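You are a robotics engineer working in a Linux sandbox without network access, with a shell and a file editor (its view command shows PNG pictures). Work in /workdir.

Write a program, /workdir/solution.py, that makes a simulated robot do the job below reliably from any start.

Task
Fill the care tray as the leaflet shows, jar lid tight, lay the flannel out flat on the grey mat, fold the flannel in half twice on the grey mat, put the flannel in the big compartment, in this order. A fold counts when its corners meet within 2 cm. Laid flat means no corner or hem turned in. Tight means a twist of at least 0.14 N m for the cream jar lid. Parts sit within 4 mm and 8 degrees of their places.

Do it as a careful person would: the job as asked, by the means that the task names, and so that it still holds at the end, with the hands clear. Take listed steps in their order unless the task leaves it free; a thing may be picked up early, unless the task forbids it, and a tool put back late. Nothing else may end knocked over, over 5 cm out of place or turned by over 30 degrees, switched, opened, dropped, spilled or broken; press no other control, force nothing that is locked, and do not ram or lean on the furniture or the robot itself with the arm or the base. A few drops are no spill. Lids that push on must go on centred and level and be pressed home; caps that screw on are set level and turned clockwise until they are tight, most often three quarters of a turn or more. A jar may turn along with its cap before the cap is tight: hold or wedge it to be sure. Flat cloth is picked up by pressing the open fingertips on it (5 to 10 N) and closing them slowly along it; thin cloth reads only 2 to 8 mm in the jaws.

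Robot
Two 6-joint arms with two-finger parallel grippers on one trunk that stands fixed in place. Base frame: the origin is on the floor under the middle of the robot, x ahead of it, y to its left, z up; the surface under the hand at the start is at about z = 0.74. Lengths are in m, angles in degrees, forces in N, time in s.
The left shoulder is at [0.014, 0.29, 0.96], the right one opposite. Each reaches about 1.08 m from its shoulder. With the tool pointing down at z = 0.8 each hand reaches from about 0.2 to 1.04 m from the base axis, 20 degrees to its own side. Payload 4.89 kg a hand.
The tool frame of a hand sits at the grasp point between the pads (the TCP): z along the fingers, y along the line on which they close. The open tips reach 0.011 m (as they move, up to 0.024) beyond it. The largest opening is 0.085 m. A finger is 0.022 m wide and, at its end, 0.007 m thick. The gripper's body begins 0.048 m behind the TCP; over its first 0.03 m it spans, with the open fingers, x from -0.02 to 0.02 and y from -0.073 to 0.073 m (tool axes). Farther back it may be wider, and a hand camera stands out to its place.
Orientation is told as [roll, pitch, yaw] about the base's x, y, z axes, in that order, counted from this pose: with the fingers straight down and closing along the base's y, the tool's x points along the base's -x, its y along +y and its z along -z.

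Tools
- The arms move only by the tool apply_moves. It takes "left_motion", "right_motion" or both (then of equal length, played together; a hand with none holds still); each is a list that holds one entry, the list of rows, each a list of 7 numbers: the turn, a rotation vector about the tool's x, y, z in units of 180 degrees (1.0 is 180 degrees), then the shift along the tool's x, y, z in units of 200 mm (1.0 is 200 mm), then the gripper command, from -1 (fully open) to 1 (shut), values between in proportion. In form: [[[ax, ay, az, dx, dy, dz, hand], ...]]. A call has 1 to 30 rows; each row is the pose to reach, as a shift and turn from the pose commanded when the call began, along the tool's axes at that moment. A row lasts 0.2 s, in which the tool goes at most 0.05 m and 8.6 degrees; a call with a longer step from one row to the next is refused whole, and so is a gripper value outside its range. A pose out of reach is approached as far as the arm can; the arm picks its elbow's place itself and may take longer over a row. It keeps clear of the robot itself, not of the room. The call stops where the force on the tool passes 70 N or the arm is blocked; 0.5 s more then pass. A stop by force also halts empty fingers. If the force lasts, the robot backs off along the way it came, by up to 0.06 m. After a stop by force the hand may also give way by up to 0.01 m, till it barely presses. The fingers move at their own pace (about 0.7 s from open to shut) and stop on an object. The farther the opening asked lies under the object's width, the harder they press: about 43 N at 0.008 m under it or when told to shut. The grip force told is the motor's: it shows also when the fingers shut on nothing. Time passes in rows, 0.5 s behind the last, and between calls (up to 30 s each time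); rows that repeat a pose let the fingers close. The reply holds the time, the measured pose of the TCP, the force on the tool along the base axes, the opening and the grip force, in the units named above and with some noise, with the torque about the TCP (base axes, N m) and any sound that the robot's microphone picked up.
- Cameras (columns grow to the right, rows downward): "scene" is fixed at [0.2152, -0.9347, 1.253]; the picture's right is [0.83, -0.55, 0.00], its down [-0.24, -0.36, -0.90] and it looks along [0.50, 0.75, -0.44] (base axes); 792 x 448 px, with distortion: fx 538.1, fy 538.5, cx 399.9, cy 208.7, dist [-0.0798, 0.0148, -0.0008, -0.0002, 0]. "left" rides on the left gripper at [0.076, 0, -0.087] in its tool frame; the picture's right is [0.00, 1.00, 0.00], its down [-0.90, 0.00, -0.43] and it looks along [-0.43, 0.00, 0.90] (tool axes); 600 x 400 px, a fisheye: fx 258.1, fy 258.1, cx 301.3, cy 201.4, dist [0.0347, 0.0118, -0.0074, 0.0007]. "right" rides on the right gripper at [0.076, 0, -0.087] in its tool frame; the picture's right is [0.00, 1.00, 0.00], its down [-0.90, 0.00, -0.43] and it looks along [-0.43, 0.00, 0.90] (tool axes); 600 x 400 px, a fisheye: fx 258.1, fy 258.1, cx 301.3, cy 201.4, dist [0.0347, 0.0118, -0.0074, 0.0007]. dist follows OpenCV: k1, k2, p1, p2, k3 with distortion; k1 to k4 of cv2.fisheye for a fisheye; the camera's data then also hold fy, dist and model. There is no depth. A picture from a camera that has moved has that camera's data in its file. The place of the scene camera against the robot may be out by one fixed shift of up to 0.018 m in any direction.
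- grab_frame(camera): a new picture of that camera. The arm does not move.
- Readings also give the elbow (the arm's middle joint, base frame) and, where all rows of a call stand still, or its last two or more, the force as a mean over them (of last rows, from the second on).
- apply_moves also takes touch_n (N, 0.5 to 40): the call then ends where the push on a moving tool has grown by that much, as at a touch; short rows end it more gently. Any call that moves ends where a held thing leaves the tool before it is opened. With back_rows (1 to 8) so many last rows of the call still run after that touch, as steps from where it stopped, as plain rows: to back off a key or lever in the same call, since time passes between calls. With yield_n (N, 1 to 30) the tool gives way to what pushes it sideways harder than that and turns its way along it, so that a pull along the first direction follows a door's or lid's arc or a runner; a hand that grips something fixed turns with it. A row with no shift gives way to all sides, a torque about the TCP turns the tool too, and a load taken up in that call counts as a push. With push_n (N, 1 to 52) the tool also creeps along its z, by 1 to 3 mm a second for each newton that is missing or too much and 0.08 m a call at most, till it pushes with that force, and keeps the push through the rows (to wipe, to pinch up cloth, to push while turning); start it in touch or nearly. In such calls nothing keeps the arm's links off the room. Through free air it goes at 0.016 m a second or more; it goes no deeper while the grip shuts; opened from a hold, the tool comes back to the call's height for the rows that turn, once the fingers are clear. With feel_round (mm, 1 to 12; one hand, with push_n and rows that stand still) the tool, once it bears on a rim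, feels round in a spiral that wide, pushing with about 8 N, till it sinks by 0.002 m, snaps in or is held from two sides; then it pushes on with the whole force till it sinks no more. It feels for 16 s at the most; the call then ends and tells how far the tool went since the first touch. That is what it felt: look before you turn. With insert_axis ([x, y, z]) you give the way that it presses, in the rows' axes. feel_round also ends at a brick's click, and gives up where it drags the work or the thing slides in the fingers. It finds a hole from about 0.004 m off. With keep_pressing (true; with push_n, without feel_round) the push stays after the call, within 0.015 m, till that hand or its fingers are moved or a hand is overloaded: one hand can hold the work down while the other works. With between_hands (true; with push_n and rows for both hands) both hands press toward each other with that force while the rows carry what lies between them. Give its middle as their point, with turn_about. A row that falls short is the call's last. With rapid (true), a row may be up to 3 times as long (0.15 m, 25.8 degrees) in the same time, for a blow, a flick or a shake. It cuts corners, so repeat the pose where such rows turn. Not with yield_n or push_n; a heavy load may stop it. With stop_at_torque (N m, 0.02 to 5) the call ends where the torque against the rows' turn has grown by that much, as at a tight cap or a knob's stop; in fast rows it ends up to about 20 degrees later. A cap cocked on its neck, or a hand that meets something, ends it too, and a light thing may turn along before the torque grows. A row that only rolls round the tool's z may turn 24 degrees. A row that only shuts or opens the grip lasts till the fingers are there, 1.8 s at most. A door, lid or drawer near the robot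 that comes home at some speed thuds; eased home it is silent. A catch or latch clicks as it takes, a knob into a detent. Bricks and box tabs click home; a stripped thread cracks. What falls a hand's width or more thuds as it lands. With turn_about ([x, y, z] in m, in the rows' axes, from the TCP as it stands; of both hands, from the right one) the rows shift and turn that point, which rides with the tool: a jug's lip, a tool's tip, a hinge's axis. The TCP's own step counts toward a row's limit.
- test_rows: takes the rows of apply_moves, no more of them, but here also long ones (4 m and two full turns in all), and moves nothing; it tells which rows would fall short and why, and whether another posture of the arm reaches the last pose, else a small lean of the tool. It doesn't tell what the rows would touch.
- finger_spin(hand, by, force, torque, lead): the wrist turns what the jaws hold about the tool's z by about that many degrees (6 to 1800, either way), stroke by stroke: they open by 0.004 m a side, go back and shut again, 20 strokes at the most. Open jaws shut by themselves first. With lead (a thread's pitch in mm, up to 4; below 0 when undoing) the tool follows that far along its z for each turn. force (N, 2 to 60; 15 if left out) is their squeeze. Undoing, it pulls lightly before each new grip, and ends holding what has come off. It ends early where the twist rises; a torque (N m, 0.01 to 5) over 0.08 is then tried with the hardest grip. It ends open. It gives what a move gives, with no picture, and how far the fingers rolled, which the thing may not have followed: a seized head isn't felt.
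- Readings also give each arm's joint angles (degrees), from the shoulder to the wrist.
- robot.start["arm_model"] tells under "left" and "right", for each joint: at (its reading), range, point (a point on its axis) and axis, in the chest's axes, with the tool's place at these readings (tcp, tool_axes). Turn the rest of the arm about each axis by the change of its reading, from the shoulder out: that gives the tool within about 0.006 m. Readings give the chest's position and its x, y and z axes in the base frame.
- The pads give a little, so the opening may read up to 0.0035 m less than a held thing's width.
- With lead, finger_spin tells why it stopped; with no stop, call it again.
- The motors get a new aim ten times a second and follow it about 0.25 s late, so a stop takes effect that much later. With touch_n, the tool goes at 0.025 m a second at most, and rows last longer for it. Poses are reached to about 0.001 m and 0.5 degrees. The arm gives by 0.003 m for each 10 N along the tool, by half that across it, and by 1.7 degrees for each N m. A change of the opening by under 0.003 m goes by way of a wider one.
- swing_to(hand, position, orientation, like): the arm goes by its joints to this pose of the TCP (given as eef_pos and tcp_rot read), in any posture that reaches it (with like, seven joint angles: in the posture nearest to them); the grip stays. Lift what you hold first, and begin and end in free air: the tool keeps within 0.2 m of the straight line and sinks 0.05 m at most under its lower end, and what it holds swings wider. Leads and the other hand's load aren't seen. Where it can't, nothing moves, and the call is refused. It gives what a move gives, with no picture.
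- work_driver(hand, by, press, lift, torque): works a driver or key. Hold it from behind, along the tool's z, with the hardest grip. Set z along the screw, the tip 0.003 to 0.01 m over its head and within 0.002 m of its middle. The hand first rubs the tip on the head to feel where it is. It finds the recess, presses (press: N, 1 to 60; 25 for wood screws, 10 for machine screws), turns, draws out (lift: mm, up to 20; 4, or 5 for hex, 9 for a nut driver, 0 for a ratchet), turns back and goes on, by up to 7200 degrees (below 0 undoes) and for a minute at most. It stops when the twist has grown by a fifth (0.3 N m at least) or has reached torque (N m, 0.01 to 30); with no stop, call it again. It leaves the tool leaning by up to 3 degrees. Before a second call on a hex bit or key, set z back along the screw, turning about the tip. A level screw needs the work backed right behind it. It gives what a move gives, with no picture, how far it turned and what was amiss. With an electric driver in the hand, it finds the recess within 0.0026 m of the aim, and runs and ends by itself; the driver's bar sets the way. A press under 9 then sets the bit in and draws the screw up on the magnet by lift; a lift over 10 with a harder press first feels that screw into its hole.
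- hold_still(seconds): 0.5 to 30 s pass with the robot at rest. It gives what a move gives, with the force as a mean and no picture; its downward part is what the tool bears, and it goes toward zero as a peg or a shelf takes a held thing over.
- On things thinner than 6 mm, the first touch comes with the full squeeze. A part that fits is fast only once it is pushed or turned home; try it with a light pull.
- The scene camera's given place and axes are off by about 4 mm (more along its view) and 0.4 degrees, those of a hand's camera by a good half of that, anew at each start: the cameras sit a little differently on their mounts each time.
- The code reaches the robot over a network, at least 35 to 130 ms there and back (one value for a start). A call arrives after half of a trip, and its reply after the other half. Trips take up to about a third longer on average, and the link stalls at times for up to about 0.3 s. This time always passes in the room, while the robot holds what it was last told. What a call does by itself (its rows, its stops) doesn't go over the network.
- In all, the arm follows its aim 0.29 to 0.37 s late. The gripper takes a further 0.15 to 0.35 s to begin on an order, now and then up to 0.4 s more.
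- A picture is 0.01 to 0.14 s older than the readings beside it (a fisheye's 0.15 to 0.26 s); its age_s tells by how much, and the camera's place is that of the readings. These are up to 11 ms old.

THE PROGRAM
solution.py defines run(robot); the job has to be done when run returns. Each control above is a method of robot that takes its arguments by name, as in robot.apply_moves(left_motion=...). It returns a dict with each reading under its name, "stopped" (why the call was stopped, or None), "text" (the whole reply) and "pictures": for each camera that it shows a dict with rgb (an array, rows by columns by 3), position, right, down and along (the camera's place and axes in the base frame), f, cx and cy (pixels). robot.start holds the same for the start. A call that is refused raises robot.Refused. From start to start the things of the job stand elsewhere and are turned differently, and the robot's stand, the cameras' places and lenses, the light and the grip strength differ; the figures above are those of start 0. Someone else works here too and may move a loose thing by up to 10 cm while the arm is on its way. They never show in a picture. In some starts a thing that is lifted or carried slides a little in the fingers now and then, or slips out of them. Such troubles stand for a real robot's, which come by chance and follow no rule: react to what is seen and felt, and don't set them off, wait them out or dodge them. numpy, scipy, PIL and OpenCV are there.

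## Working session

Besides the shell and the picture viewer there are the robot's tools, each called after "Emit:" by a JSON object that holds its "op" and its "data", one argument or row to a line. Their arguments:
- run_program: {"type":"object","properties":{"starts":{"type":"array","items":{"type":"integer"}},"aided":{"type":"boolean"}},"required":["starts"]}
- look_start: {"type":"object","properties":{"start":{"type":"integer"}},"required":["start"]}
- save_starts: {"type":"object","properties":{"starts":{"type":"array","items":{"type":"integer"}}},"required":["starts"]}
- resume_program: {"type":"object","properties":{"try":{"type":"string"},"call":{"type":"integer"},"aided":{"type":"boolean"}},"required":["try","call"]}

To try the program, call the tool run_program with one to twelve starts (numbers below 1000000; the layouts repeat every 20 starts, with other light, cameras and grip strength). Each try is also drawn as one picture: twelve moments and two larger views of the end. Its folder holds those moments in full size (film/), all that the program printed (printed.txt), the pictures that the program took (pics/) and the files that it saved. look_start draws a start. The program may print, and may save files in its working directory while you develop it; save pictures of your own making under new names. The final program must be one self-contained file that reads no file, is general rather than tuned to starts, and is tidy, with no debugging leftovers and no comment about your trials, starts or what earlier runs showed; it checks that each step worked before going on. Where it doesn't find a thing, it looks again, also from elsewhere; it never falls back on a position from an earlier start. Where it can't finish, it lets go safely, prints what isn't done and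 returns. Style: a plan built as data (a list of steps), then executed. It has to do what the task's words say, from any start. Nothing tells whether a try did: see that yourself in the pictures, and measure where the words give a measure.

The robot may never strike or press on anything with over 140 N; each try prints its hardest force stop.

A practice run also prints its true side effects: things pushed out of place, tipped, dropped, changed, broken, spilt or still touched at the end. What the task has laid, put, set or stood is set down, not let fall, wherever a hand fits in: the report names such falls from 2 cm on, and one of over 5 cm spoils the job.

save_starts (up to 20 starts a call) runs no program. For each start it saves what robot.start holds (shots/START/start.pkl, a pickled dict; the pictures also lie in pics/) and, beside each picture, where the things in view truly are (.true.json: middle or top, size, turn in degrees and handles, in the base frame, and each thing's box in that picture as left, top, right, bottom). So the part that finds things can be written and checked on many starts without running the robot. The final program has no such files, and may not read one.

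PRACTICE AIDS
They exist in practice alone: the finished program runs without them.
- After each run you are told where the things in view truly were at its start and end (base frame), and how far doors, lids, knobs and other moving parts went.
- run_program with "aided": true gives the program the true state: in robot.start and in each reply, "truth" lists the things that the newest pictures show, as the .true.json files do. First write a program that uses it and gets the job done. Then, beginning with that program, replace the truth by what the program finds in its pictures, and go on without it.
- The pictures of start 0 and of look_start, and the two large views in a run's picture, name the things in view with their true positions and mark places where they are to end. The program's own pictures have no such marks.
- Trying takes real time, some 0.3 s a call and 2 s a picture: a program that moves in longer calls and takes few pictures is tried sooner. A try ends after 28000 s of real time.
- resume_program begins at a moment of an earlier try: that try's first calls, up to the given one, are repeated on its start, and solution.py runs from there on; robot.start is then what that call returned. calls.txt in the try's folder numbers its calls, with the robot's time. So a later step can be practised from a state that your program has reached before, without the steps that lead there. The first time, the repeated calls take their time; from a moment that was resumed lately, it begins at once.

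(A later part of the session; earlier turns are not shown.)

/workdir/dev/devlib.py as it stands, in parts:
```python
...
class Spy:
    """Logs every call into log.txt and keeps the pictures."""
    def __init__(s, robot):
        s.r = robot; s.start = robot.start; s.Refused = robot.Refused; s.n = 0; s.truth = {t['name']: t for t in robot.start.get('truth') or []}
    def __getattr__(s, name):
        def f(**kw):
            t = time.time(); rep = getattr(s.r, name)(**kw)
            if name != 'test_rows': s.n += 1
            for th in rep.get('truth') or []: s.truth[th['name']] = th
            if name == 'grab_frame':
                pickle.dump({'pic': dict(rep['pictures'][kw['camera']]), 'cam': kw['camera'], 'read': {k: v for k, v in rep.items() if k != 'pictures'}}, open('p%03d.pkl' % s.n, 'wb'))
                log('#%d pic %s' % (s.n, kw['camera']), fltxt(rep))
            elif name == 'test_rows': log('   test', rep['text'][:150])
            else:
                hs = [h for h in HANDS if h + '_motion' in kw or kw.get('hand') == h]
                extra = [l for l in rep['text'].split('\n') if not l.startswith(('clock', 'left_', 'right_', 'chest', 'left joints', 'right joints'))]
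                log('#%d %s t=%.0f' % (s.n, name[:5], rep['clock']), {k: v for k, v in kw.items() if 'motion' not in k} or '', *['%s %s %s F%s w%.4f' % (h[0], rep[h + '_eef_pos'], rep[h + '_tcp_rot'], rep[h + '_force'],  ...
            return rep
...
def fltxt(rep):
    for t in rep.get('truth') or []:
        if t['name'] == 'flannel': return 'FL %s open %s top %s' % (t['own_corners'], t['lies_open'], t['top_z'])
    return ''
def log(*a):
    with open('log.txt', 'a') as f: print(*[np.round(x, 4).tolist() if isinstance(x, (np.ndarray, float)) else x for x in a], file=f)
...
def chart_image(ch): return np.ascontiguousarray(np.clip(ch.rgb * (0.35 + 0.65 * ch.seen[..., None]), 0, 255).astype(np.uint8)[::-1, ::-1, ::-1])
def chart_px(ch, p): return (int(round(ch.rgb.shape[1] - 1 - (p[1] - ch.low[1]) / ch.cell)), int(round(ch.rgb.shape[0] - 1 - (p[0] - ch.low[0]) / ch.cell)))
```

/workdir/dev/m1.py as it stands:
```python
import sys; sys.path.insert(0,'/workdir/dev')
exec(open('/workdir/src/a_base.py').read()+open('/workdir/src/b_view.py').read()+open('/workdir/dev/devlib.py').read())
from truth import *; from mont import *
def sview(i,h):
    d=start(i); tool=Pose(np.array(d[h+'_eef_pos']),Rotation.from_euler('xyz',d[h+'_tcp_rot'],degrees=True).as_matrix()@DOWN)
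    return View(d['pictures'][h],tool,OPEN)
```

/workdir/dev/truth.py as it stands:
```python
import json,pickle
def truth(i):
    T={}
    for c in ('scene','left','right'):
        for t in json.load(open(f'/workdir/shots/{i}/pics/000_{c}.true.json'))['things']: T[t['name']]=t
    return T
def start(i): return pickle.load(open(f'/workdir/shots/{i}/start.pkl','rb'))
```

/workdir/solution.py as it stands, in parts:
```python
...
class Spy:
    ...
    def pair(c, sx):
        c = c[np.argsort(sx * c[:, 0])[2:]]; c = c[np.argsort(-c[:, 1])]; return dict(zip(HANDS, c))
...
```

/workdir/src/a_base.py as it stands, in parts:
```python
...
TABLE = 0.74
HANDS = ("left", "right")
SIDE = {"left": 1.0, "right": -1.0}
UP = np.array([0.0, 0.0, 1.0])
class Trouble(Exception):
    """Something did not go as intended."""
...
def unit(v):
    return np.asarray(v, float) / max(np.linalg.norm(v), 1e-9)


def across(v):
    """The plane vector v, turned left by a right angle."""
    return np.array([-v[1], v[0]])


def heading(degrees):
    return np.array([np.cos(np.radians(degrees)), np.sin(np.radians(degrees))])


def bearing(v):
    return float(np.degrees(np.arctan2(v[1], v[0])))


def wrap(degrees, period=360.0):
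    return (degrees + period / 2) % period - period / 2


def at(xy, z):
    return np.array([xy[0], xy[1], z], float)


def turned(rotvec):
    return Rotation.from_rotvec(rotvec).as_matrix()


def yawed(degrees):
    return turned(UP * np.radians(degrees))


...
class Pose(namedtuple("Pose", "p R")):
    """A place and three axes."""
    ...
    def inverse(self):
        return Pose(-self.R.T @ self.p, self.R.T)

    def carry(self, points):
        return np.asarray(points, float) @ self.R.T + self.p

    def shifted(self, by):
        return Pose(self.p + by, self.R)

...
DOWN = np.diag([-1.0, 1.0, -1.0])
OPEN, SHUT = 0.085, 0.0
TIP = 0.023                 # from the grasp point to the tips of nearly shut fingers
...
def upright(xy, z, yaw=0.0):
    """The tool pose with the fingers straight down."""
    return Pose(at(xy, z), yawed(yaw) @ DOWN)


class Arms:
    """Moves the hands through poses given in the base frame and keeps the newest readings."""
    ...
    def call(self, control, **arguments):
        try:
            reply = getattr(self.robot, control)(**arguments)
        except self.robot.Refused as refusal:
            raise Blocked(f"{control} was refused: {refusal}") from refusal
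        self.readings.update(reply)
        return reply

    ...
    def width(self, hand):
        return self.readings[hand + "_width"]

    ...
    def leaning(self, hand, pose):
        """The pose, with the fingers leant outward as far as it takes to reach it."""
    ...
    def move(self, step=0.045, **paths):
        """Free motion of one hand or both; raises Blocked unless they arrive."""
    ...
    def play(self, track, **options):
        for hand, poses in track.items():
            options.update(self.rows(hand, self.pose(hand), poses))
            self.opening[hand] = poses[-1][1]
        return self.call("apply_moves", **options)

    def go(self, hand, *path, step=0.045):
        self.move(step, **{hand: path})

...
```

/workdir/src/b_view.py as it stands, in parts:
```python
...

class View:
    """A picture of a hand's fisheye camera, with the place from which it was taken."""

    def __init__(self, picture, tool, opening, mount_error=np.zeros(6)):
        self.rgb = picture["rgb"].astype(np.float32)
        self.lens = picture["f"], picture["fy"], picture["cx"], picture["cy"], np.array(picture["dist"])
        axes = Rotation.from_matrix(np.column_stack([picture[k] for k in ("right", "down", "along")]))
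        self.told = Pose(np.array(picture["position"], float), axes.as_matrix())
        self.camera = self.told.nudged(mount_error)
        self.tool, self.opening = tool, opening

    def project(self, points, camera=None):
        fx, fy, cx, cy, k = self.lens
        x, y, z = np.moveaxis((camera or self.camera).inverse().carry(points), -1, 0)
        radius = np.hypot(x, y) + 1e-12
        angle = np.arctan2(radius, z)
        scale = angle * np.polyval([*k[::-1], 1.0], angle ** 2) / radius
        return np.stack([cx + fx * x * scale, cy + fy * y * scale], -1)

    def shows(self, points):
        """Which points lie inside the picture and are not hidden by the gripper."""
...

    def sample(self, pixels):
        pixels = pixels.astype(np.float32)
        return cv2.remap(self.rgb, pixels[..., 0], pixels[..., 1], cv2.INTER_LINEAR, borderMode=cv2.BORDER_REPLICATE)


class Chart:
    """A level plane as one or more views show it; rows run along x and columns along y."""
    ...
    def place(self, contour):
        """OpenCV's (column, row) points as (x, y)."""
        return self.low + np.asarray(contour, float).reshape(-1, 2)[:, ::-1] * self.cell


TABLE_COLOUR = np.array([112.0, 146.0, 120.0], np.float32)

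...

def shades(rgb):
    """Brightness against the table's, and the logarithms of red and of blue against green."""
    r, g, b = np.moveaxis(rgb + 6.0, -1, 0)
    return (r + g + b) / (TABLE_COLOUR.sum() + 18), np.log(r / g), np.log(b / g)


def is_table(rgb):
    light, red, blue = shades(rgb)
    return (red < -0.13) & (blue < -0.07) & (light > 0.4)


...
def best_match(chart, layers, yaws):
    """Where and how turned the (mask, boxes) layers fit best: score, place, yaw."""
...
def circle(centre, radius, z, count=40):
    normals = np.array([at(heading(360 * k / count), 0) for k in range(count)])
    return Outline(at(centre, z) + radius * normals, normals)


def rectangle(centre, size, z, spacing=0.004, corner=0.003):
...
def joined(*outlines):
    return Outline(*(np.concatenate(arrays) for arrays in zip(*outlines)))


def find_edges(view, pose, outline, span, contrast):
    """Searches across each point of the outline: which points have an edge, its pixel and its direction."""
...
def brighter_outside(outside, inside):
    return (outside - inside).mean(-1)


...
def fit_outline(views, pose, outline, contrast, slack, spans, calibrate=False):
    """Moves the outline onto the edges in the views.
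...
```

```bash
cd /workdir; python3 - <<'E'
import re
s=open('dev/devlib.py').read()
s=s.replace("s.n = 0; s.truth","s.n = 0; s.read = {k: v for k, v in robot.start.items() if k != 'pictures'}; s.truth")
s=s.replace("            if name == 'grab_frame':","            s.read.update({k: v for k, v in rep.items() if k != 'pictures'})\n            if name == 'grab_frame':")
s=s.replace("'read': {k: v for k, v in rep.items() if k != 'pictures'}}","'read': s.read}")
s=s.replace("*extra, rep['stopped'] or '')","*[e.replace('the force on the tool changed by as much as was asked; the commanded pose now lies on the row\\'s line, as far along as the tool got', 'touch') for e in extra])")
open('dev/devlib.py','w').write(s)
E
python3 - <<'E'
exec(open('/workdir/dev/m1.py').read())
vs=[]
for k,(p,r) in zip((3,4,5),[([0.7644,-0.1918,0.8545],[0,0,0]),([0.6978,-0.1243,0.8576],[-0.2,-0.1,89.9]),([0.6961,-0.2626,0.8561],[-0.2,-0.1,-89.7])]):
    d=pickle.load(open(f'/workdir/runs/003_start1/p00{k}_right.pkl','rb'))
    vs.append(View(d['pic'],Pose(np.array(p),Rotation.from_euler('xyz',r,degrees=True).as_matrix()@DOWN),OPEN))
    m=vs[-1].tool.inverse()@vs[-1].told; print(m.p.round(4),m.R.T.round(4).tolist())
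pose=Pose(np.array([0.606,-0.196,0.77]),yawed(-88))
G={'black':([-0.057,0.0605],0.029),'brown':([0.057,0.0605],0.029),'suede':([0,0.0605],[0.025,0.054]),'brush':([-0.030,0.130],[0.104,0.038]),'jar':([0.060,0.130],[0.048,0.048])}
def mk(c,s): return circle(np.array(c),s,0) if np.isscalar(s) else rectangle(np.array(c),np.array(s),0)
for it in range(3):
    O=joined(*[mk(*g) for g in G.values()])
    f=fit_outline(vs,pose,O,brighter_outside,[.01,.01,.01,.02,.02,.05],[.007,.004,.002,.0015],True); pose=f.pose
    print(f.support,pose.p,pose.yaw,pose.R[:,2],f.mount_error.round(4))
    for n,(c,s) in G.items():
        o=mk(c,s); A=[];B=[]
        for v in vs:
            sh,fo,px,di=find_edges(v,pose,o,0.002,brighter_outside); P=pose.carry(o.points)
            sc=((v.project(P+0.001*o.normals@pose.R.T)-v.project(P))*di).sum(1)/0.001
            off=((px-v.project(P))*di).sum(1)/sc; nn=o.normals[fo,:2]
            A.append(np.c_[nn,nn**2]); B.append(off[fo])
        x=least_squares(lambda x:np.concatenate(A)@x-np.concatenate(B),np.zeros(4),loss='cauchy',f_scale=0.0003,x_scale=0.001).x
        G[n]=((np.array(c)+x[:2]), s+x[2:].mean() if np.isscalar(s) else np.array(s)+2*x[2:])
print({n:(np.round(c,4).tolist(),np.round(s,4).tolist()) for n,(c,s) in G.items()})
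f=fit_outline(vs,pose,rectangle(np.array([0,0.093]),np.array([0.18,0.138]),0),lambda a,b:-brighter_outside(a,b),[.01,.01,.01,0,0,0],[.004,.002]); print('insert',(pose.inverse()@f.pose).p,f.support)
import collections; S=collections.defaultdict(list)
for i in range(20):
    T=truth(i)
    for h in HANDS:
        v=sview(i,h); m=np.array(T['grey mat']['top'][:2]); ch=Chart([v],m-[.35,.65],m+[.3,.38],0.76,0.004); r,g,b=np.moveaxis(ch.rgb,-1,0)
        green=ch.seen&(g>1.1*r)&(g>1.02*b)&(g>50); tc=np.median(ch.rgb[green],0); gain=TABLE_COLOUR/tc; S['tableraw'].append(tc)
        tr=Pose(np.array(T['care tray']['centre']),yawed(T['care tray']['yaw']))
        pts={n:at(T[n]['centre'],T[n]['foot_top_z'][1]) for n in ['black polish tin','brown polish tin','suede block','horsehair brush','shoe cream jar','cream jar lid']}
        pts.update(mat=at(m+[-.1,.13],.742),cloth=at(T['flannel']['centre'],.77),insert=tr.carry([0,.1,.014]),wood=tr.carry([0,-.07,-.01]))
        for n,p in pts.items():
            q=p+np.array([[a,b,0] for a in(-.005,0,.005) for b in (-.005,0,.005)])
            if v.shows(q).all(): S[n].append(np.median(v.sample(v.project(q)[None])[0],0)*gain)
for n,a in S.items():
    s=np.array(shades(np.array(a))); print('%-17s'%n,len(a),*['%s'%np.percentile(x,[0,10,50,90,100]).round(2) for x in s])
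E
```

```text
[ 0.0755 -0.0003 -0.0874] [[-0.0003, 1.0, 0.0015], [-0.9026, 0.0003, -0.4304], [-0.4304, -0.0015, 0.9026]]
[ 0.0755 -0.0004 -0.0872] [[-0.0003, 1.0, -0.0001], [-0.9035, -0.0003, -0.4285], [-0.4285, -0.0001, 0.9035]]
[ 0.0758  0.0001 -0.0871] [[-0.0011, 1.0, -0.0005], [-0.902, -0.0012, -0.4318], [-0.4318, -0.0, 0.902]]
0.7037037037037037 [ 0.60478078 -0.1974855   0.77057216] -87.76690909550749 [-0.00513514 -0.00949281  0.99994176] [ 0.001   0.0029 -0.0034  0.0044  0.0145 -0.0085]
0.9430379746835443 [ 0.60498436 -0.19997637  0.79216253] -86.17865122390573 [-0.00511588 -0.00668974  0.99996454] [ 0.0016  0.0113 -0.0231 -0.0006  0.0221 -0.0354]
0.9284578696343402 [ 0.60496673 -0.19967256  0.79611739] -86.35077909957545 [-0.00525882 -0.00541803  0.99997149] [ 0.0017  0.0129 -0.0267 -0.001   0.0202 -0.0326]
{'black': ([-0.0568, 0.0605], 0.0289), 'brown': ([0.0572, 0.0605], 0.0291), 'suede': ([-0.0, 0.0605], [0.0245, 0.0539]), 'brush': ([-0.0304, 0.1316], [0.1043, 0.0375]), 'jar': ([0.06, 0.1297], [0.0479, 0.0478])}
insert [0.00023821 0.00093088 0.00298066] 0.9713375796178344
tableraw          40 [0.88 0.94 1.08 1.26 1.36] [-0.24 -0.21 -0.19 -0.17 -0.14] [-0.24 -0.21 -0.17 -0.13 -0.1 ]
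black polish tin  28 [0.61 0.62 0.72 0.9  1.31] [-0.06 -0.05 -0.03 -0.01 -0.01] [-0.19 -0.14 -0.12 -0.07 -0.05]
suede block       26 [1.06 1.31 1.37 1.46 1.47] [-0.09 -0.04  0.05  0.13  0.15] [-0.8  -0.75 -0.66 -0.51 -0.48]
horsehair brush   26 [1.16 1.26 1.37 1.5  1.55] [-0.07 -0.01  0.11  0.15  0.16] [-0.42 -0.41 -0.37 -0.3  -0.27]
shoe cream jar    18 [1.49 1.63 1.73 1.81 1.88] [-0.09 -0.08 -0.07 -0.02  0.  ] [-0.31 -0.27 -0.14 -0.05 -0.02]
cream jar lid     21 [0.77 0.81 0.88 0.98 1.16] [-0.49 -0.49 -0.45 -0.35 -0.25] [0.11 0.13 0.18 0.21 0.22]
mat               38 [0.78 0.8  0.87 0.93 0.95] [-0.07 -0.06 -0.05 -0.04 -0.03] [-0.09 -0.08 -0.07 -0.06 -0.06]
cloth             27 [0.87 0.92 1.06 1.19 1.26] [0.06 0.12 0.14 0.16 0.18] [-0.98 -0.9  -0.87 -0.85 -0.83]
brown polish tin  24 [0.94 0.99 1.06 1.47 1.67] [0.05 0.1  0.32 0.36 0.4 ] [-0.48 -0.44 -0.39 -0.16 -0.11]
wood              33 [0.62 0.66 0.73 0.86 0.96] [0.06 0.13 0.2  0.23 0.24] [-0.31 -0.3  -0.24 -0.15 -0.12]
insert            29 [1.35 1.46 1.6  1.71 1.84] [-0.09 -0.07  0.01  0.02  0.03] [-0.27 -0.26 -0.23 -0.12 -0.08]
```

```bash
cd /workdir; python3 - <<'E'
s=open('src/b_view.py').read()
a=s.index('TABLE_COLOUR = '); b=s.index('def shades')
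s=s[:a]+s[b:]
s=s.replace('''class View:
''','''TABLE_COLOUR = np.array([112.0, 138.0, 116.0], np.float32)


def balanced(rgb):
    """A picture's colours as they would be in plain light, judged by the green table top."""
    rgb = rgb.astype(np.float32)
    r, g, b = np.moveaxis(rgb, -1, 0)
    green = (g > 1.1 * r) & (g > 1.04 * b) & (g > 60)
    return rgb * (TABLE_COLOUR / np.median(rgb[green], axis=0)) if green.sum() > 500 else rgb


class View:
''').replace('self.rgb = picture["rgb"].astype(np.float32)','self.rgb = balanced(picture["rgb"])')
s=s.replace('''    def sample(self''','''    def sample(self''')
open('src/b_view.py','w').write(s)
E
cat > src/c_job.py <<'E'
# ---------------------------------------------------------------- the job's state

MAT_SIZE, MAT_TOP = np.array([0.33, 0.35]), TABLE + 0.002
CAMERA_OUT, CAMERA_BACK = 0.076, 0.087


@dataclass
class Job:
    """The arms, and what has been learnt about the bench so far."""
    arms: Arms
    mount_error: dict = field(default_factory=lambda: {hand: np.zeros(6) for hand in HANDS})
    mat: Pose = None
    tray: Pose = None
    tray_home: Pose = None
    cloth: object = None

    def view(self, hand):
        picture = self.arms.call("grab_frame", camera=hand)["pictures"][hand]
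        return View(picture, self.arms.pose(hand), self.arms.opening[hand], self.mount_error[hand])

    def viewpoint(self, hand, xy, height, yaw=0.0):
        """A tool pose whose camera is that high over the table and has the place in its clear field."""
        xy = xy + heading(yaw) * (CAMERA_OUT - 0.13 * height)
        return self.arms.leaning(hand, upright(xy, TABLE + height - CAMERA_BACK, yaw))

    def look(self, hand, xy, height, yaw=0.0):
        self.arms.go(hand, self.viewpoint(hand, xy, height, yaw), OPEN)
        return self.view(hand)

    def rest_pose(self, hand):
        y = 0.1 if self.mat is None else self.mat.p[1]
        return upright((0.48, y + SIDE[hand] * 0.48), 1.02)

    def park(self, *hands):
        """Lifts the hands and takes them to their own sides, out of each other's way."""
        paths = {}
        for hand in hands:
            now = self.arms.pose(hand)
            lifted = self.arms.leaning(hand, upright(now.xy, max(now.p[2], 0.93), now.yaw))
            paths[hand] = [lifted, self.rest_pose(hand)]
        if any(np.linalg.norm(self.arms.pose(hand).p - path[-1].p) > 0.03 for hand, path in paths.items()):
            self.arms.move(**paths)


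# ---------------------------------------------------------------- the mat

def spot_mat(views):
    chart = Chart(views, (0.3, -0.35), (1.1, 0.55), MAT_TOP, 0.005)
    light, red, blue = shades(chart.rgb)
    grey = (np.abs(red + 0.04) < 0.07) & (np.abs(blue + 0.05) < 0.08) & (light > 0.5) & (light < 1.15)
    a, b = MAT_SIZE / 2
    layers = [(grey, [(0, 0, a + 0.03, b + 0.03, -1.0), (0, 0, a, b, 1.0)]),
              (-1.0 * is_table(chart.rgb), [(0, 0, a, b, 1.0)])]
    score, xy, yaw = best_match(chart, layers, range(-15, 16, 3))
    return Pose(at(xy, MAT_TOP), yawed(yaw)) if score > 0.3 else None


def find_mat(job):
    """Finds the mat with the left camera, and with it that camera's error on its mount."""
    job.park("right")
    views = []
    for xy in ((0.68, 0.12), (0.75, 0.0), (0.6, 0.25)):
        views.append(job.look("left", np.array(xy), 0.42))
        mat = spot_mat(views)
        if mat is not None:
            break
    else:
        raise Trouble("the grey mat is not to be seen")
    job.mat = mat
    job.park("right")
    for offset, height, yaw in (((0, 0.06), 0.32, 70), ((-0.06, 0.03), 0.27, 0), ((0, -0.03), 0.32, -70)):
        views.append(job.look("left", mat.xy + offset, height, yaw))
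    fit = fit_outline(views, mat, rectangle(np.zeros(2), MAT_SIZE, 0, 0.008), greener_outside,
                      (0.02, 0.02, 0, 0, 0, 0.05), (0.015, 0.008, 0.004, 0.003), calibrate=True)
    if fit.support < 0.35:
        raise Trouble("the edges of the grey mat are unclear")
    job.mat, job.mount_error["left"] = fit.pose, fit.mount_error


E
cat > src/e_cloth.py <<'E'
# ---------------------------------------------------------------- seeing the flannel

CLOTH = 0.26
PINCH_Z = MAT_TOP + 0.002 + TIP

Tip = namedtuple("Tip", "xy angle inward rough")


class Cloth:
    """The flannel's silhouette: its points, its outline and the tips that stick out of it."""

    def __init__(self, chart, contour):
        self.chart = chart
        self.mask = cv2.drawContours(np.zeros(chart.seen.shape, np.uint8), [contour], 0, 1, -1)
        self.points = chart.xy[self.mask > 0]
        self.outline = chart.place(contour)
        self.middle = self.points.mean(0)
        self.share = len(self.points) * chart.cell ** 2 / CLOTH ** 2
        rim = cv2.dilate(self.mask, np.ones((7, 7))) > 0
        self.whole = chart.seen[rim].all() and not (rim[[0, -1]].any() or rim[:, [0, -1]].any())
        self.tips = self.find_tips(contour[:, 0])

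    def find_tips(self, contour):
        cell = self.chart.cell
        radius = round(0.024 / cell)
        disc = cv2.circle(np.zeros((2 * radius + 1,) * 2, np.float32), (radius, radius), radius, 1, -1)
        filled = cv2.filter2D(self.mask.astype(np.float32), -1, disc / disc.sum(), borderType=cv2.BORDER_CONSTANT)
        angles = 360 * filled[contour[:, 1], contour[:, 0]] - 12
        light = cv2.GaussianBlur(np.log(self.chart.rgb[..., :2].sum(-1) + 10), (0, 0), 0.002 / cell)
        slope = np.hypot(*np.gradient(light, cell))
        inner = cv2.erode(self.mask, np.ones((round(0.011 / cell),) * 2)) > 0
        tips = []
        for k in np.argsort(angles):
            xy = self.outline[k]
            if angles[k] > 145:
                break
            if (angles[k] > angles[np.linalg.norm(self.outline - xy, axis=1) < 0.018].min()
                    or any(np.linalg.norm(xy - tip.xy) < 0.02 for tip in tips)):
                continue
            near = np.linalg.norm(self.chart.xy - xy, axis=-1) < 0.04
            rough = np.percentile(slope[near & inner], 90) if (near & inner).any() else 50.0
            tips.append(Tip(xy, angles[k], unit(self.chart.xy[near & (self.mask > 0)].mean(0) - xy), rough))
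        return tips

    def box(self, forward):
        """The rectangle along the straight sides: its pose, with x nearest to forward, and its size."""
        _, _, turn = cv2.minAreaRect((self.outline[:, ::-1] * 1000).astype(np.float32))
        yaw = forward + wrap(-turn - forward, 90)
        local = (self.outline - self.middle) @ yawed(yaw)[:2, :2]
        low, high = local.min(0), local.max(0)
        for axis in (0, 1):
            central = np.abs(local[:, 1 - axis]) < 0.8 * high[1 - axis]
            low[axis] = np.median(local[central & (local[:, axis] < 0), axis])
            high[axis] = np.median(local[central & (local[:, axis] > 0), axis])
        return Pose(at(self.middle + yawed(yaw)[:2, :2] @ (low + high) / 2, MAT_TOP), yawed(yaw)), high - low

    def edge_at(self, xy, inward):
        """Where the silhouette begins on the line through xy that runs inward."""
        offsets = self.points - xy
        on_line = np.abs(offsets @ across(inward)) < 0.005
        return xy + inward * (offsets[on_line] @ inward).min() if on_line.any() else xy

    def corners(self, forward):
        """The outermost points toward near right, near left, far left and far right."""
        return np.array([self.outline[(self.outline @ heading(forward + turn)).argmax()]
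                         for turn in (-135, 135, 45, -45)])


def spot_cloth(views, middle, reach, z=MAT_TOP + 0.003):
    chart = Chart(views, middle - reach, middle + reach, z, 0.001 if reach < 0.35 else 0.002)
    _, red, blue = shades(cv2.GaussianBlur(chart.rgb, (0, 0), 1.0))
    yellow = (blue < -0.47) & (red > -0.12) & (red < 0.32) & chart.seen
    yellow = cv2.morphologyEx(yellow.astype(np.uint8), cv2.MORPH_OPEN, np.ones((4, 4)))
    contours, _ = cv2.findContours(yellow, cv2.RETR_EXTERNAL, cv2.CHAIN_APPROX_NONE)
    largest = max(contours, key=cv2.contourArea, default=None)
    if largest is None or cv2.contourArea(largest) * chart.cell ** 2 < 0.1 * CLOTH ** 2:
        return None
    return Cloth(chart, largest)


def see_cloth(job, middle, height=0.36):
    """Looks at the flannel with the left camera until all of it is in the picture."""
    job.park("right")
    elsewhere = [job.mat.xy + offset for offset in ((0, 0.25), (0, 0), (-0.2, 0.15), (-0.15, -0.1))]
    views = []
    for _ in range(7):
        views.append(job.look("left", middle, height))
        cloth = spot_cloth(views, middle, 0.3)
        if cloth is not None and cloth.whole and np.linalg.norm(cloth.middle - middle) < 0.07:
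            job.cloth = cloth
            return cloth
        if cloth is not None:
            middle, height = cloth.middle, max(height, 0.36) + 0.04 * (not cloth.whole)
            height = min(height, 0.44)
        elif elsewhere:
            middle, height = elsewhere.pop(0), 0.42
    raise Trouble("the flannel is not to be seen")


# ---------------------------------------------------------------- handling the flannel

Nip = namedtuple("Nip", "xy closing opening")
P = dict(bite=0.013, gap=0.005, inset=0.012, push=7, drop=0.003, wipe=0.0, peak=0.8, tilt=0, first="drag",
         bite2=0.016, bite3=0.03, over1=0.0, over2=0.0, drop1=0.006, wipe1=0.0)


def hem_nip(cloth, xy, inward, bite):
    """One fingertip just off the hem and the other on the cloth, bite in from it."""
    opening = bite + P["gap"]
    return Nip(cloth.edge_at(xy, inward) + inward * (bite - opening / 2), inward, opening)


def nip_yaw(nip, near):
    return near + wrap(bearing(nip.closing) - 90 - near, 180)


def pinch(job, nips, yaws):
    """Presses the fingertips on the cloth and shuts them; tells whether every hand has caught it."""
    arms = job.arms

    def at_height(hand, z):
        return arms.leaning(hand, upright(nips[hand].xy, z, nip_yaw(nips[hand], yaws[hand])))

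    arms.move(**{hand: [at_height(hand, 0.9), nips[hand].opening] for hand in nips})
    arms.move(0.03, **{hand: [at_height(hand, PINCH_Z + 0.015)] for hand in nips})
    arms.move(0.006, **{hand: [at_height(hand, PINCH_Z + 0.001)] for hand in nips})
    shares = (1, 1, 1, 0.66, 0.33, 0)
    arms.play({hand: [(arms.pose(hand), share * nips[hand].opening) for share in shares] for hand in nips},
              push_n=P["push"])
    return all(arms.width(hand) > 0.0007 for hand in nips)


def let_go(job, hands, onward=np.zeros(2)):
    """Opens the fingers a little, strokes on along the cloth and lifts the hands."""
    arms = job.arms
    arms.move(0.01, **{hand: [0.026, arms.pose(hand).shifted(at(onward, 0))] for hand in hands})
    arms.move(0.03, **{hand: [arms.leaning(hand, upright(arms.pose(hand).xy, 0.88, arms.pose(hand).yaw))]
                       for hand in hands})


def drag_out(job, tip):
    """Hangs the flannel from one tip and draws it out over the mat, so that it lies as a kite."""
    arms, mat = job.arms, job.mat
    nip = Nip(tip.xy + 0.016 * tip.inward, across(tip.inward), 0.034)
    if not pinch(job, {"left": nip}, {"left": 0}):
        return let_go(job, ["left"])

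    def over_mat(y, z):
        return arms.leaning("left", upright(mat.xy + (-0.06, y), z, -90))

    arms.go("left", arms.leaning("left", upright(nip.xy, 0.98, arms.pose("left").yaw)), over_mat(-0.12, 1.15))
    arms.go("left", over_mat(-0.12, 1.11), over_mat(0.16, 0.80), over_mat(0.21, PINCH_Z + 0.005), step=0.03)
    let_go(job, ["left"])


def abreast(job, middle, z, span, turn=0.0):
    """Poses of both hands, span apart, with their cameras outward."""
    return {hand: job.arms.leaning(hand, upright(middle + SIDE[hand] * span / 2 * heading(turn + 90), z,
                                                 turn - SIDE[hand] * 90)) for hand in HANDS}


def in_step(*stations):
    return {hand: [station[hand] for station in stations] for hand in HANDS}


def spread(job, cloth, tips, neat):
    """Lifts the flannel by two tips, pulls it taut between them and draws it out over the mat."""
    arms, mat = job.arms, job.mat
    left, right = sorted(tips, key=lambda tip: -tip.xy @ (0.25, 1.0))
    along = unit(left.xy - right.xy)
    inward = across(along) * np.sign(across(along) @ (cloth.middle - left.xy))
    nips = {}
    for hand, tip in zip(HANDS, (left, right)):
        if neat:
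            nips[hand] = hem_nip(cloth, tip.xy - SIDE[hand] * P["inset"] * along, inward, P["bite"])
        else:
            nips[hand] = Nip(tip.xy + 0.016 * tip.inward, inward, 0.034)
    turn = wrap(bearing(along) - 90)
    if not pinch(job, nips, {hand: turn - SIDE[hand] * 90 for hand in HANDS}):
        return let_go(job, HANDS)
    middle = (nips["left"].xy + nips["right"].xy) / 2
    span = np.linalg.norm(nips["left"].xy - nips["right"].xy) - 0.008
    start, high = mat.xy + (-0.23, 0), TABLE + TIP + (0.29 if neat else 0.36)
    arms.move(0.04, **in_step(*(abreast(job, middle + share ** 2 * (start - middle), 0.8 + share * (high - 0.8), span,
                                        turn * (1 - share ** 2)) for share in (0, 0.25, 0.5, 0.75, 1))))
    for _ in range(2):
        track = arms.track(in_step(abreast(job, start, high, min(span + 0.11, 1.42 * CLOTH))), 0.002)
        taut = arms.play({hand: poses[:30] for hand, poses in track.items()}, touch_n=2.5)["stopped"]
        span = np.linalg.norm(arms.pose("left").p - arms.pose("right").p)
        if taut:
            break
    span -= 0.008
    end = mat.xy + (0.115 - P["bite"], 0)
    arms.move(0.03, **in_step(abreast(job, start + (0.01, 0), high - 0.02, span), abreast(job, end - (0.07, 0), 0.805, span),
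                              abreast(job, end, PINCH_Z + P["drop"], span)))
    let_go(job, HANDS, np.array([P["wipe"], 0]))


def best_pair(cloth):
    """The two tips that are most likely the ends of one hem, and how far they are from looking so."""
    best = (np.inf, None)
    for k, a in enumerate(cloth.tips):
        for b in cloth.tips[:k]:
            length = np.linalg.norm(a.xy - b.xy)
            if not (0.55 if P["first"] == "pair" and cloth.share < 0.4 else 0.86) * CLOTH < length < 1.25 * CLOTH:
                continue
            along = (a.xy - b.xy) / length
            side = (cloth.points - a.xy) @ across(along)
            beyond = min((side > 0.005).mean(), (side < -0.005).mean())
            cost = abs(length - CLOTH) / 0.02 + beyond / 0.04 + max(0, abs(along[0]) - 0.5)
            cost += sum(max(0, abs(tip.angle - 90) - 8) / 25 + min(tip.rough, 30) / 25 for tip in (a, b))
            if cloth.share < 0.4 and P["first"] == "pair":
                cost = beyond / 0.05 + sum(max(0, abs(tip.angle - 90) - 8) / 25 for tip in (a, b))
            if cost < best[0]:
                best = (cost, (a, b))
    return best


def lies_flat(job, cloth):
    """Whether the whole square shows, with its corners out, and all of it is on the mat."""
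    box, size = cloth.box(job.mat.yaw)
    ideal = box.carry([(x * size[0] / 2, y * size[1] / 2, 0) for x, y in ((-1, -1), (-1, 1), (1, 1), (1, -1))])
    corners = cloth.corners(box.yaw)
    on_mat = np.abs(job.mat.inverse().carry(np.c_[corners, np.zeros(4)])[:, :2]) < MAT_SIZE / 2
    log("flat?", cloth.share, size, np.linalg.norm(corners - ideal[:, :2], axis=1), on_mat.all())
    return (size.min() > CLOTH - 0.011 and np.linalg.norm(corners - ideal[:, :2], axis=1).max() < 0.013
            and on_mat.all())


def lay_flat(job):
    middle = job.mat.xy + (0, 0.26)
    for _ in range(6):
        cloth = see_cloth(job, middle)
        cost, tips = best_pair(cloth)
        show(job, cloth, "%.1f" % cost, tips)
        if lies_flat(job, cloth):
            return
        try:
            if cost < 6:
                spread(job, cloth, tips, all(abs(tip.angle - 90) < 16 for tip in tips) and cloth.share > 0.6)
            else:
                drag_out(job, min(cloth.tips, key=lambda tip: tip.angle))
        except Blocked as blocked:
            log("BLOCKED", blocked)
            job.arms.move(**{hand: [0.03] for hand in HANDS})
        middle = job.mat.xy - (0.03, 0)
    raise Trouble("the flannel does not lie flat")


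def swing_over(job, goals, radius, drop, onward):
    """Carries the pinched hem in an arc to the goals and lets it go there."""
    arms = job.arms
    paths = {hand: [] for hand in goals}
    for hand, goal in goals.items():
        start = arms.pose(hand)
        for angle in np.linspace(0, np.pi, 13)[1:]:
            share = 0.3 * (1 - np.cos(angle)) + 0.4 * angle / np.pi
            z = PINCH_Z + drop * share + P["peak"] * radius * np.sin(angle)
            pose = upright(start.xy + share * (goal - start.xy), z, start.yaw)
            axes = turned(at(across(onward), 0) * np.radians(P["tilt"]) * share) @ pose.R
            paths[hand].append(arms.leaning(hand, Pose(pose.p - TIP * UP - TIP * axes[:, 2], axes)))
    arms.move(0.025, **paths)
    let_go(job, list(goals), onward * P["wipe1"])


def fold_once(job):
    """Folds the far hem onto the near one, with a hand at each corner."""
    cloth = see_cloth(job, job.cloth.middle, 0.33)
    box, size = cloth.box(job.mat.yaw)
    back, left = -box.R[:2, 0], box.R[:2, 1]
    near_right, near_left, far_left, far_right = cloth.corners(box.yaw)
    nips, goals = {}, {}
    for hand, far, near in (("left", far_left, near_left), ("right", far_right, near_right)):
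        inset = -SIDE[hand] * P["inset"] * left
        nips[hand] = hem_nip(cloth, far + inset, back, P["bite"])
        goals[hand] = cloth.edge_at(near + inset, -back) + back * (P["over1"] - P["bite"])
    if not pinch(job, nips, {hand: -SIDE[hand] * 90 for hand in HANDS}):
        let_go(job, HANDS)
        raise Trouble("the hem was not caught")
    swing_over(job, goals, size[0] / 2 - P["bite"], P["drop1"], back)
    cloth = see_cloth(job, cloth.middle + 0.06 * back, 0.3)
    show(job, cloth, "fold1")


def fold_again(job):
    """Folds the left end of the strip onto the right one."""
    cloth = job.cloth
    box, size = cloth.box(job.mat.yaw)
    right = -box.R[:2, 1]
    nip = hem_nip(cloth, box.xy - right * size[1] / 2, right, P["bite2"])
    goal = cloth.edge_at(box.xy + right * size[1] / 2, -right) + right * (P["over2"] - P["bite2"])
    if not pinch(job, {"left": nip}, {"left": 0}):
        let_go(job, ["left"])
        raise Trouble("the hem was not caught")
    swing_over(job, {"left": goal}, size[1] / 2 - P["bite2"], P["drop1"] + 0.004, right)
    cloth = see_cloth(job, cloth.middle + 0.06 * right, 0.28)
    show(job, cloth, "fold2")


COMPARTMENT, COMPARTMENT_FLOOR = np.array([0.0, -0.072, 0.0]), 0.006


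def stow(job):
    """Carries the folded flannel by its spine and lays it in the big compartment."""
    arms, cloth = job.arms, job.cloth
    box, size = cloth.box(job.mat.yaw)
    right = -box.R[:2, 1]
    job.park("left")
    nip = hem_nip(cloth, box.xy - right * size[1] / 2, right, P["bite3"])
    if not pinch(job, {"right": nip}, {"right": 0}):
        let_go(job, ["right"])
        raise Trouble("the folded flannel was not caught")
    middle = job.tray.carry(COMPARTMENT)[:2]
    yaw = wrap(job.tray.yaw, 90)
    onward = heading(yaw + 90)
    floor = TABLE + COMPARTMENT_FLOOR + TIP

    def over(along, z):
        return arms.leaning("right", upright(middle + along * onward, z, yaw))

    here = arms.pose("right")
    arms.go("right", upright(here.xy + 0.02 * right, 0.84, here.yaw), upright(here.xy + 0.07 * right, 0.95, here.yaw),
            over(-0.055, 0.95), step=0.03)
    end = size[1] / 2 - P["bite3"] / 2 - 0.005
    arms.go("right", over(-0.055, floor + 0.125), over(-0.02, floor + 0.085), over(end - 0.02, floor + 0.035),
            over(end, floor + 0.008), step=0.015)
    let_go(job, ["right"])
    view = job.look("right", middle, 0.28)
    show(job, spot_cloth([view], middle, 0.19, TABLE + 0.014), "stowed")


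E
cat >> dev/devlib.py <<'E'
SHOWN = [0]
def show(job, cloth, tag, pair=None):
    ch = cloth.chart; im = chart_image(ch); t = job.arms.robot.truth.get('flannel')
    for tip in cloth.tips:
        cv2.circle(im, chart_px(ch, tip.xy), 3, (255, 0, 0), -1); cv2.putText(im, '%d/%d' % (tip.angle, tip.rough), chart_px(ch, tip.xy), 0, 0.45, (255, 255, 255), 1)
    if pair: cv2.line(im, chart_px(ch, pair[0].xy), chart_px(ch, pair[1].xy), (255, 0, 255), 1)
    txt = '%s s%.2f' % (tag, cloth.share)
    if t:
        c = np.array(t['own_corners'])
        for q in c: cv2.circle(im, chart_px(ch, q), 2, (0, 0, 255), -1)
        txt += ' o%.2f' % t['lies_open']
        D = np.linalg.norm(c[:, None] - c[None], axis=-1); d = np.sort(D[np.triu_indices(4, 1)])
        if tag == 'fold1': txt += ' gap %d %d' % tuple(d[:2] * 1000)
        if tag in ('fold2', 'stowed'): txt += ' gap %d' % (d[-1] * 1000)
    x, y = chart_px(ch, cloth.middle); r = 200; im = cv2.copyMakeBorder(im, r, r, r, r, cv2.BORDER_CONSTANT)[y:y + 2 * r, x:x + 2 * r].copy()
    cv2.putText(im, txt, (5, 390), 0, 0.6, (0, 0, 0), 4); cv2.putText(im, txt, (5, 390), 0, 0.6, (255, 255, 255), 1)
    cv2.imwrite('c%02d.png' % SHOWN[0], im); SHOWN[0] += 1
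    log('SHOW', job.arms.robot.n, txt, fltxt({'truth': [t] if t else []}))
def start_number(): return int(os.getcwd().split('start')[-1])
E
cat > dev/t6.py <<'E'
VAR = {
 0: dict(bite=0.013), 1: dict(bite=0.010, inset=0.011), 3: dict(bite=0.017), 4: dict(bite=0.013, wipe=0.025, wipe1=0.025),
 5: dict(bite=0.013, drop=0.02, drop1=0.02), 6: dict(bite=0.013, tilt=25, peak=0.7, bite2=0.022),
 8: dict(first='pair', bite=0.010, wipe=0.025, wipe1=0.025, bite2=0.013), 10: dict(first='pair', bite=0.017, wipe=0.03, wipe1=0.03, drop=0.005, bite2=0.022, bite3=0.04),
 14: dict(first='pair', bite=0.013, tilt=20, drop=0.012, drop1=0.012), 15: dict(first='pair', bite=0.013, gap=0.010, peak=0.9, bite3=0.02),
 16: dict(first='pair', bite=0.013, push=5), 18: dict(first='pair', bite=0.013, push=10, peak=0.65, bite3=0.045)}
def run(robot):
    robot = Spy(robot); job = Job(Arms(robot)); P.update(VAR.get(start_number() % 20, {})); log(P)
    try:
        find_mat(job); log('mat', job.mat.p, job.mat.yaw, robot.truth['grey mat'], job.mount_error['left'])
        lay_flat(job); fold_once(job); fold_again(job)
        t = robot.truth['care tray']; job.tray = Pose(np.array(t['centre']), yawed(t['yaw']))
        stow(job)
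    except Trouble as e: print('TROUBLE', e); log('TROUBLE', e)
E
cat src/a_base.py src/b_view.py src/c_job.py src/e_cloth.py dev/devlib.py dev/t6.py > solution.py
python3 - <<'E'
exec(open('/workdir/solution.py').read()); sys.path.insert(0,'/workdir/dev')
from truth import *
for i in range(20):
    d=start(i); h='left'; tool=Pose(np.array(d[h+'_eef_pos']),DOWN); v=View(d['pictures'][h],tool,OPEN); T=truth(i)
    m=spot_mat([v]); c=spot_cloth([v],np.array(T['flannel']['centre'][:2]),0.3)
    print(i,(m.xy-T['grey mat']['top'][:2]).round(3),m.yaw,round(c.share,2),c.whole,len(c.tips),end=' | ')
print(c.box(0)[1],best_pair(c)[0])
E
```

```text
0 [0.002 0.005] 0.0 0.16 False 7 | Traceback (most recent call last):
  File "<stdin>", line 6, in <module>
AttributeError: 'NoneType' object has no attribute 'share'
```

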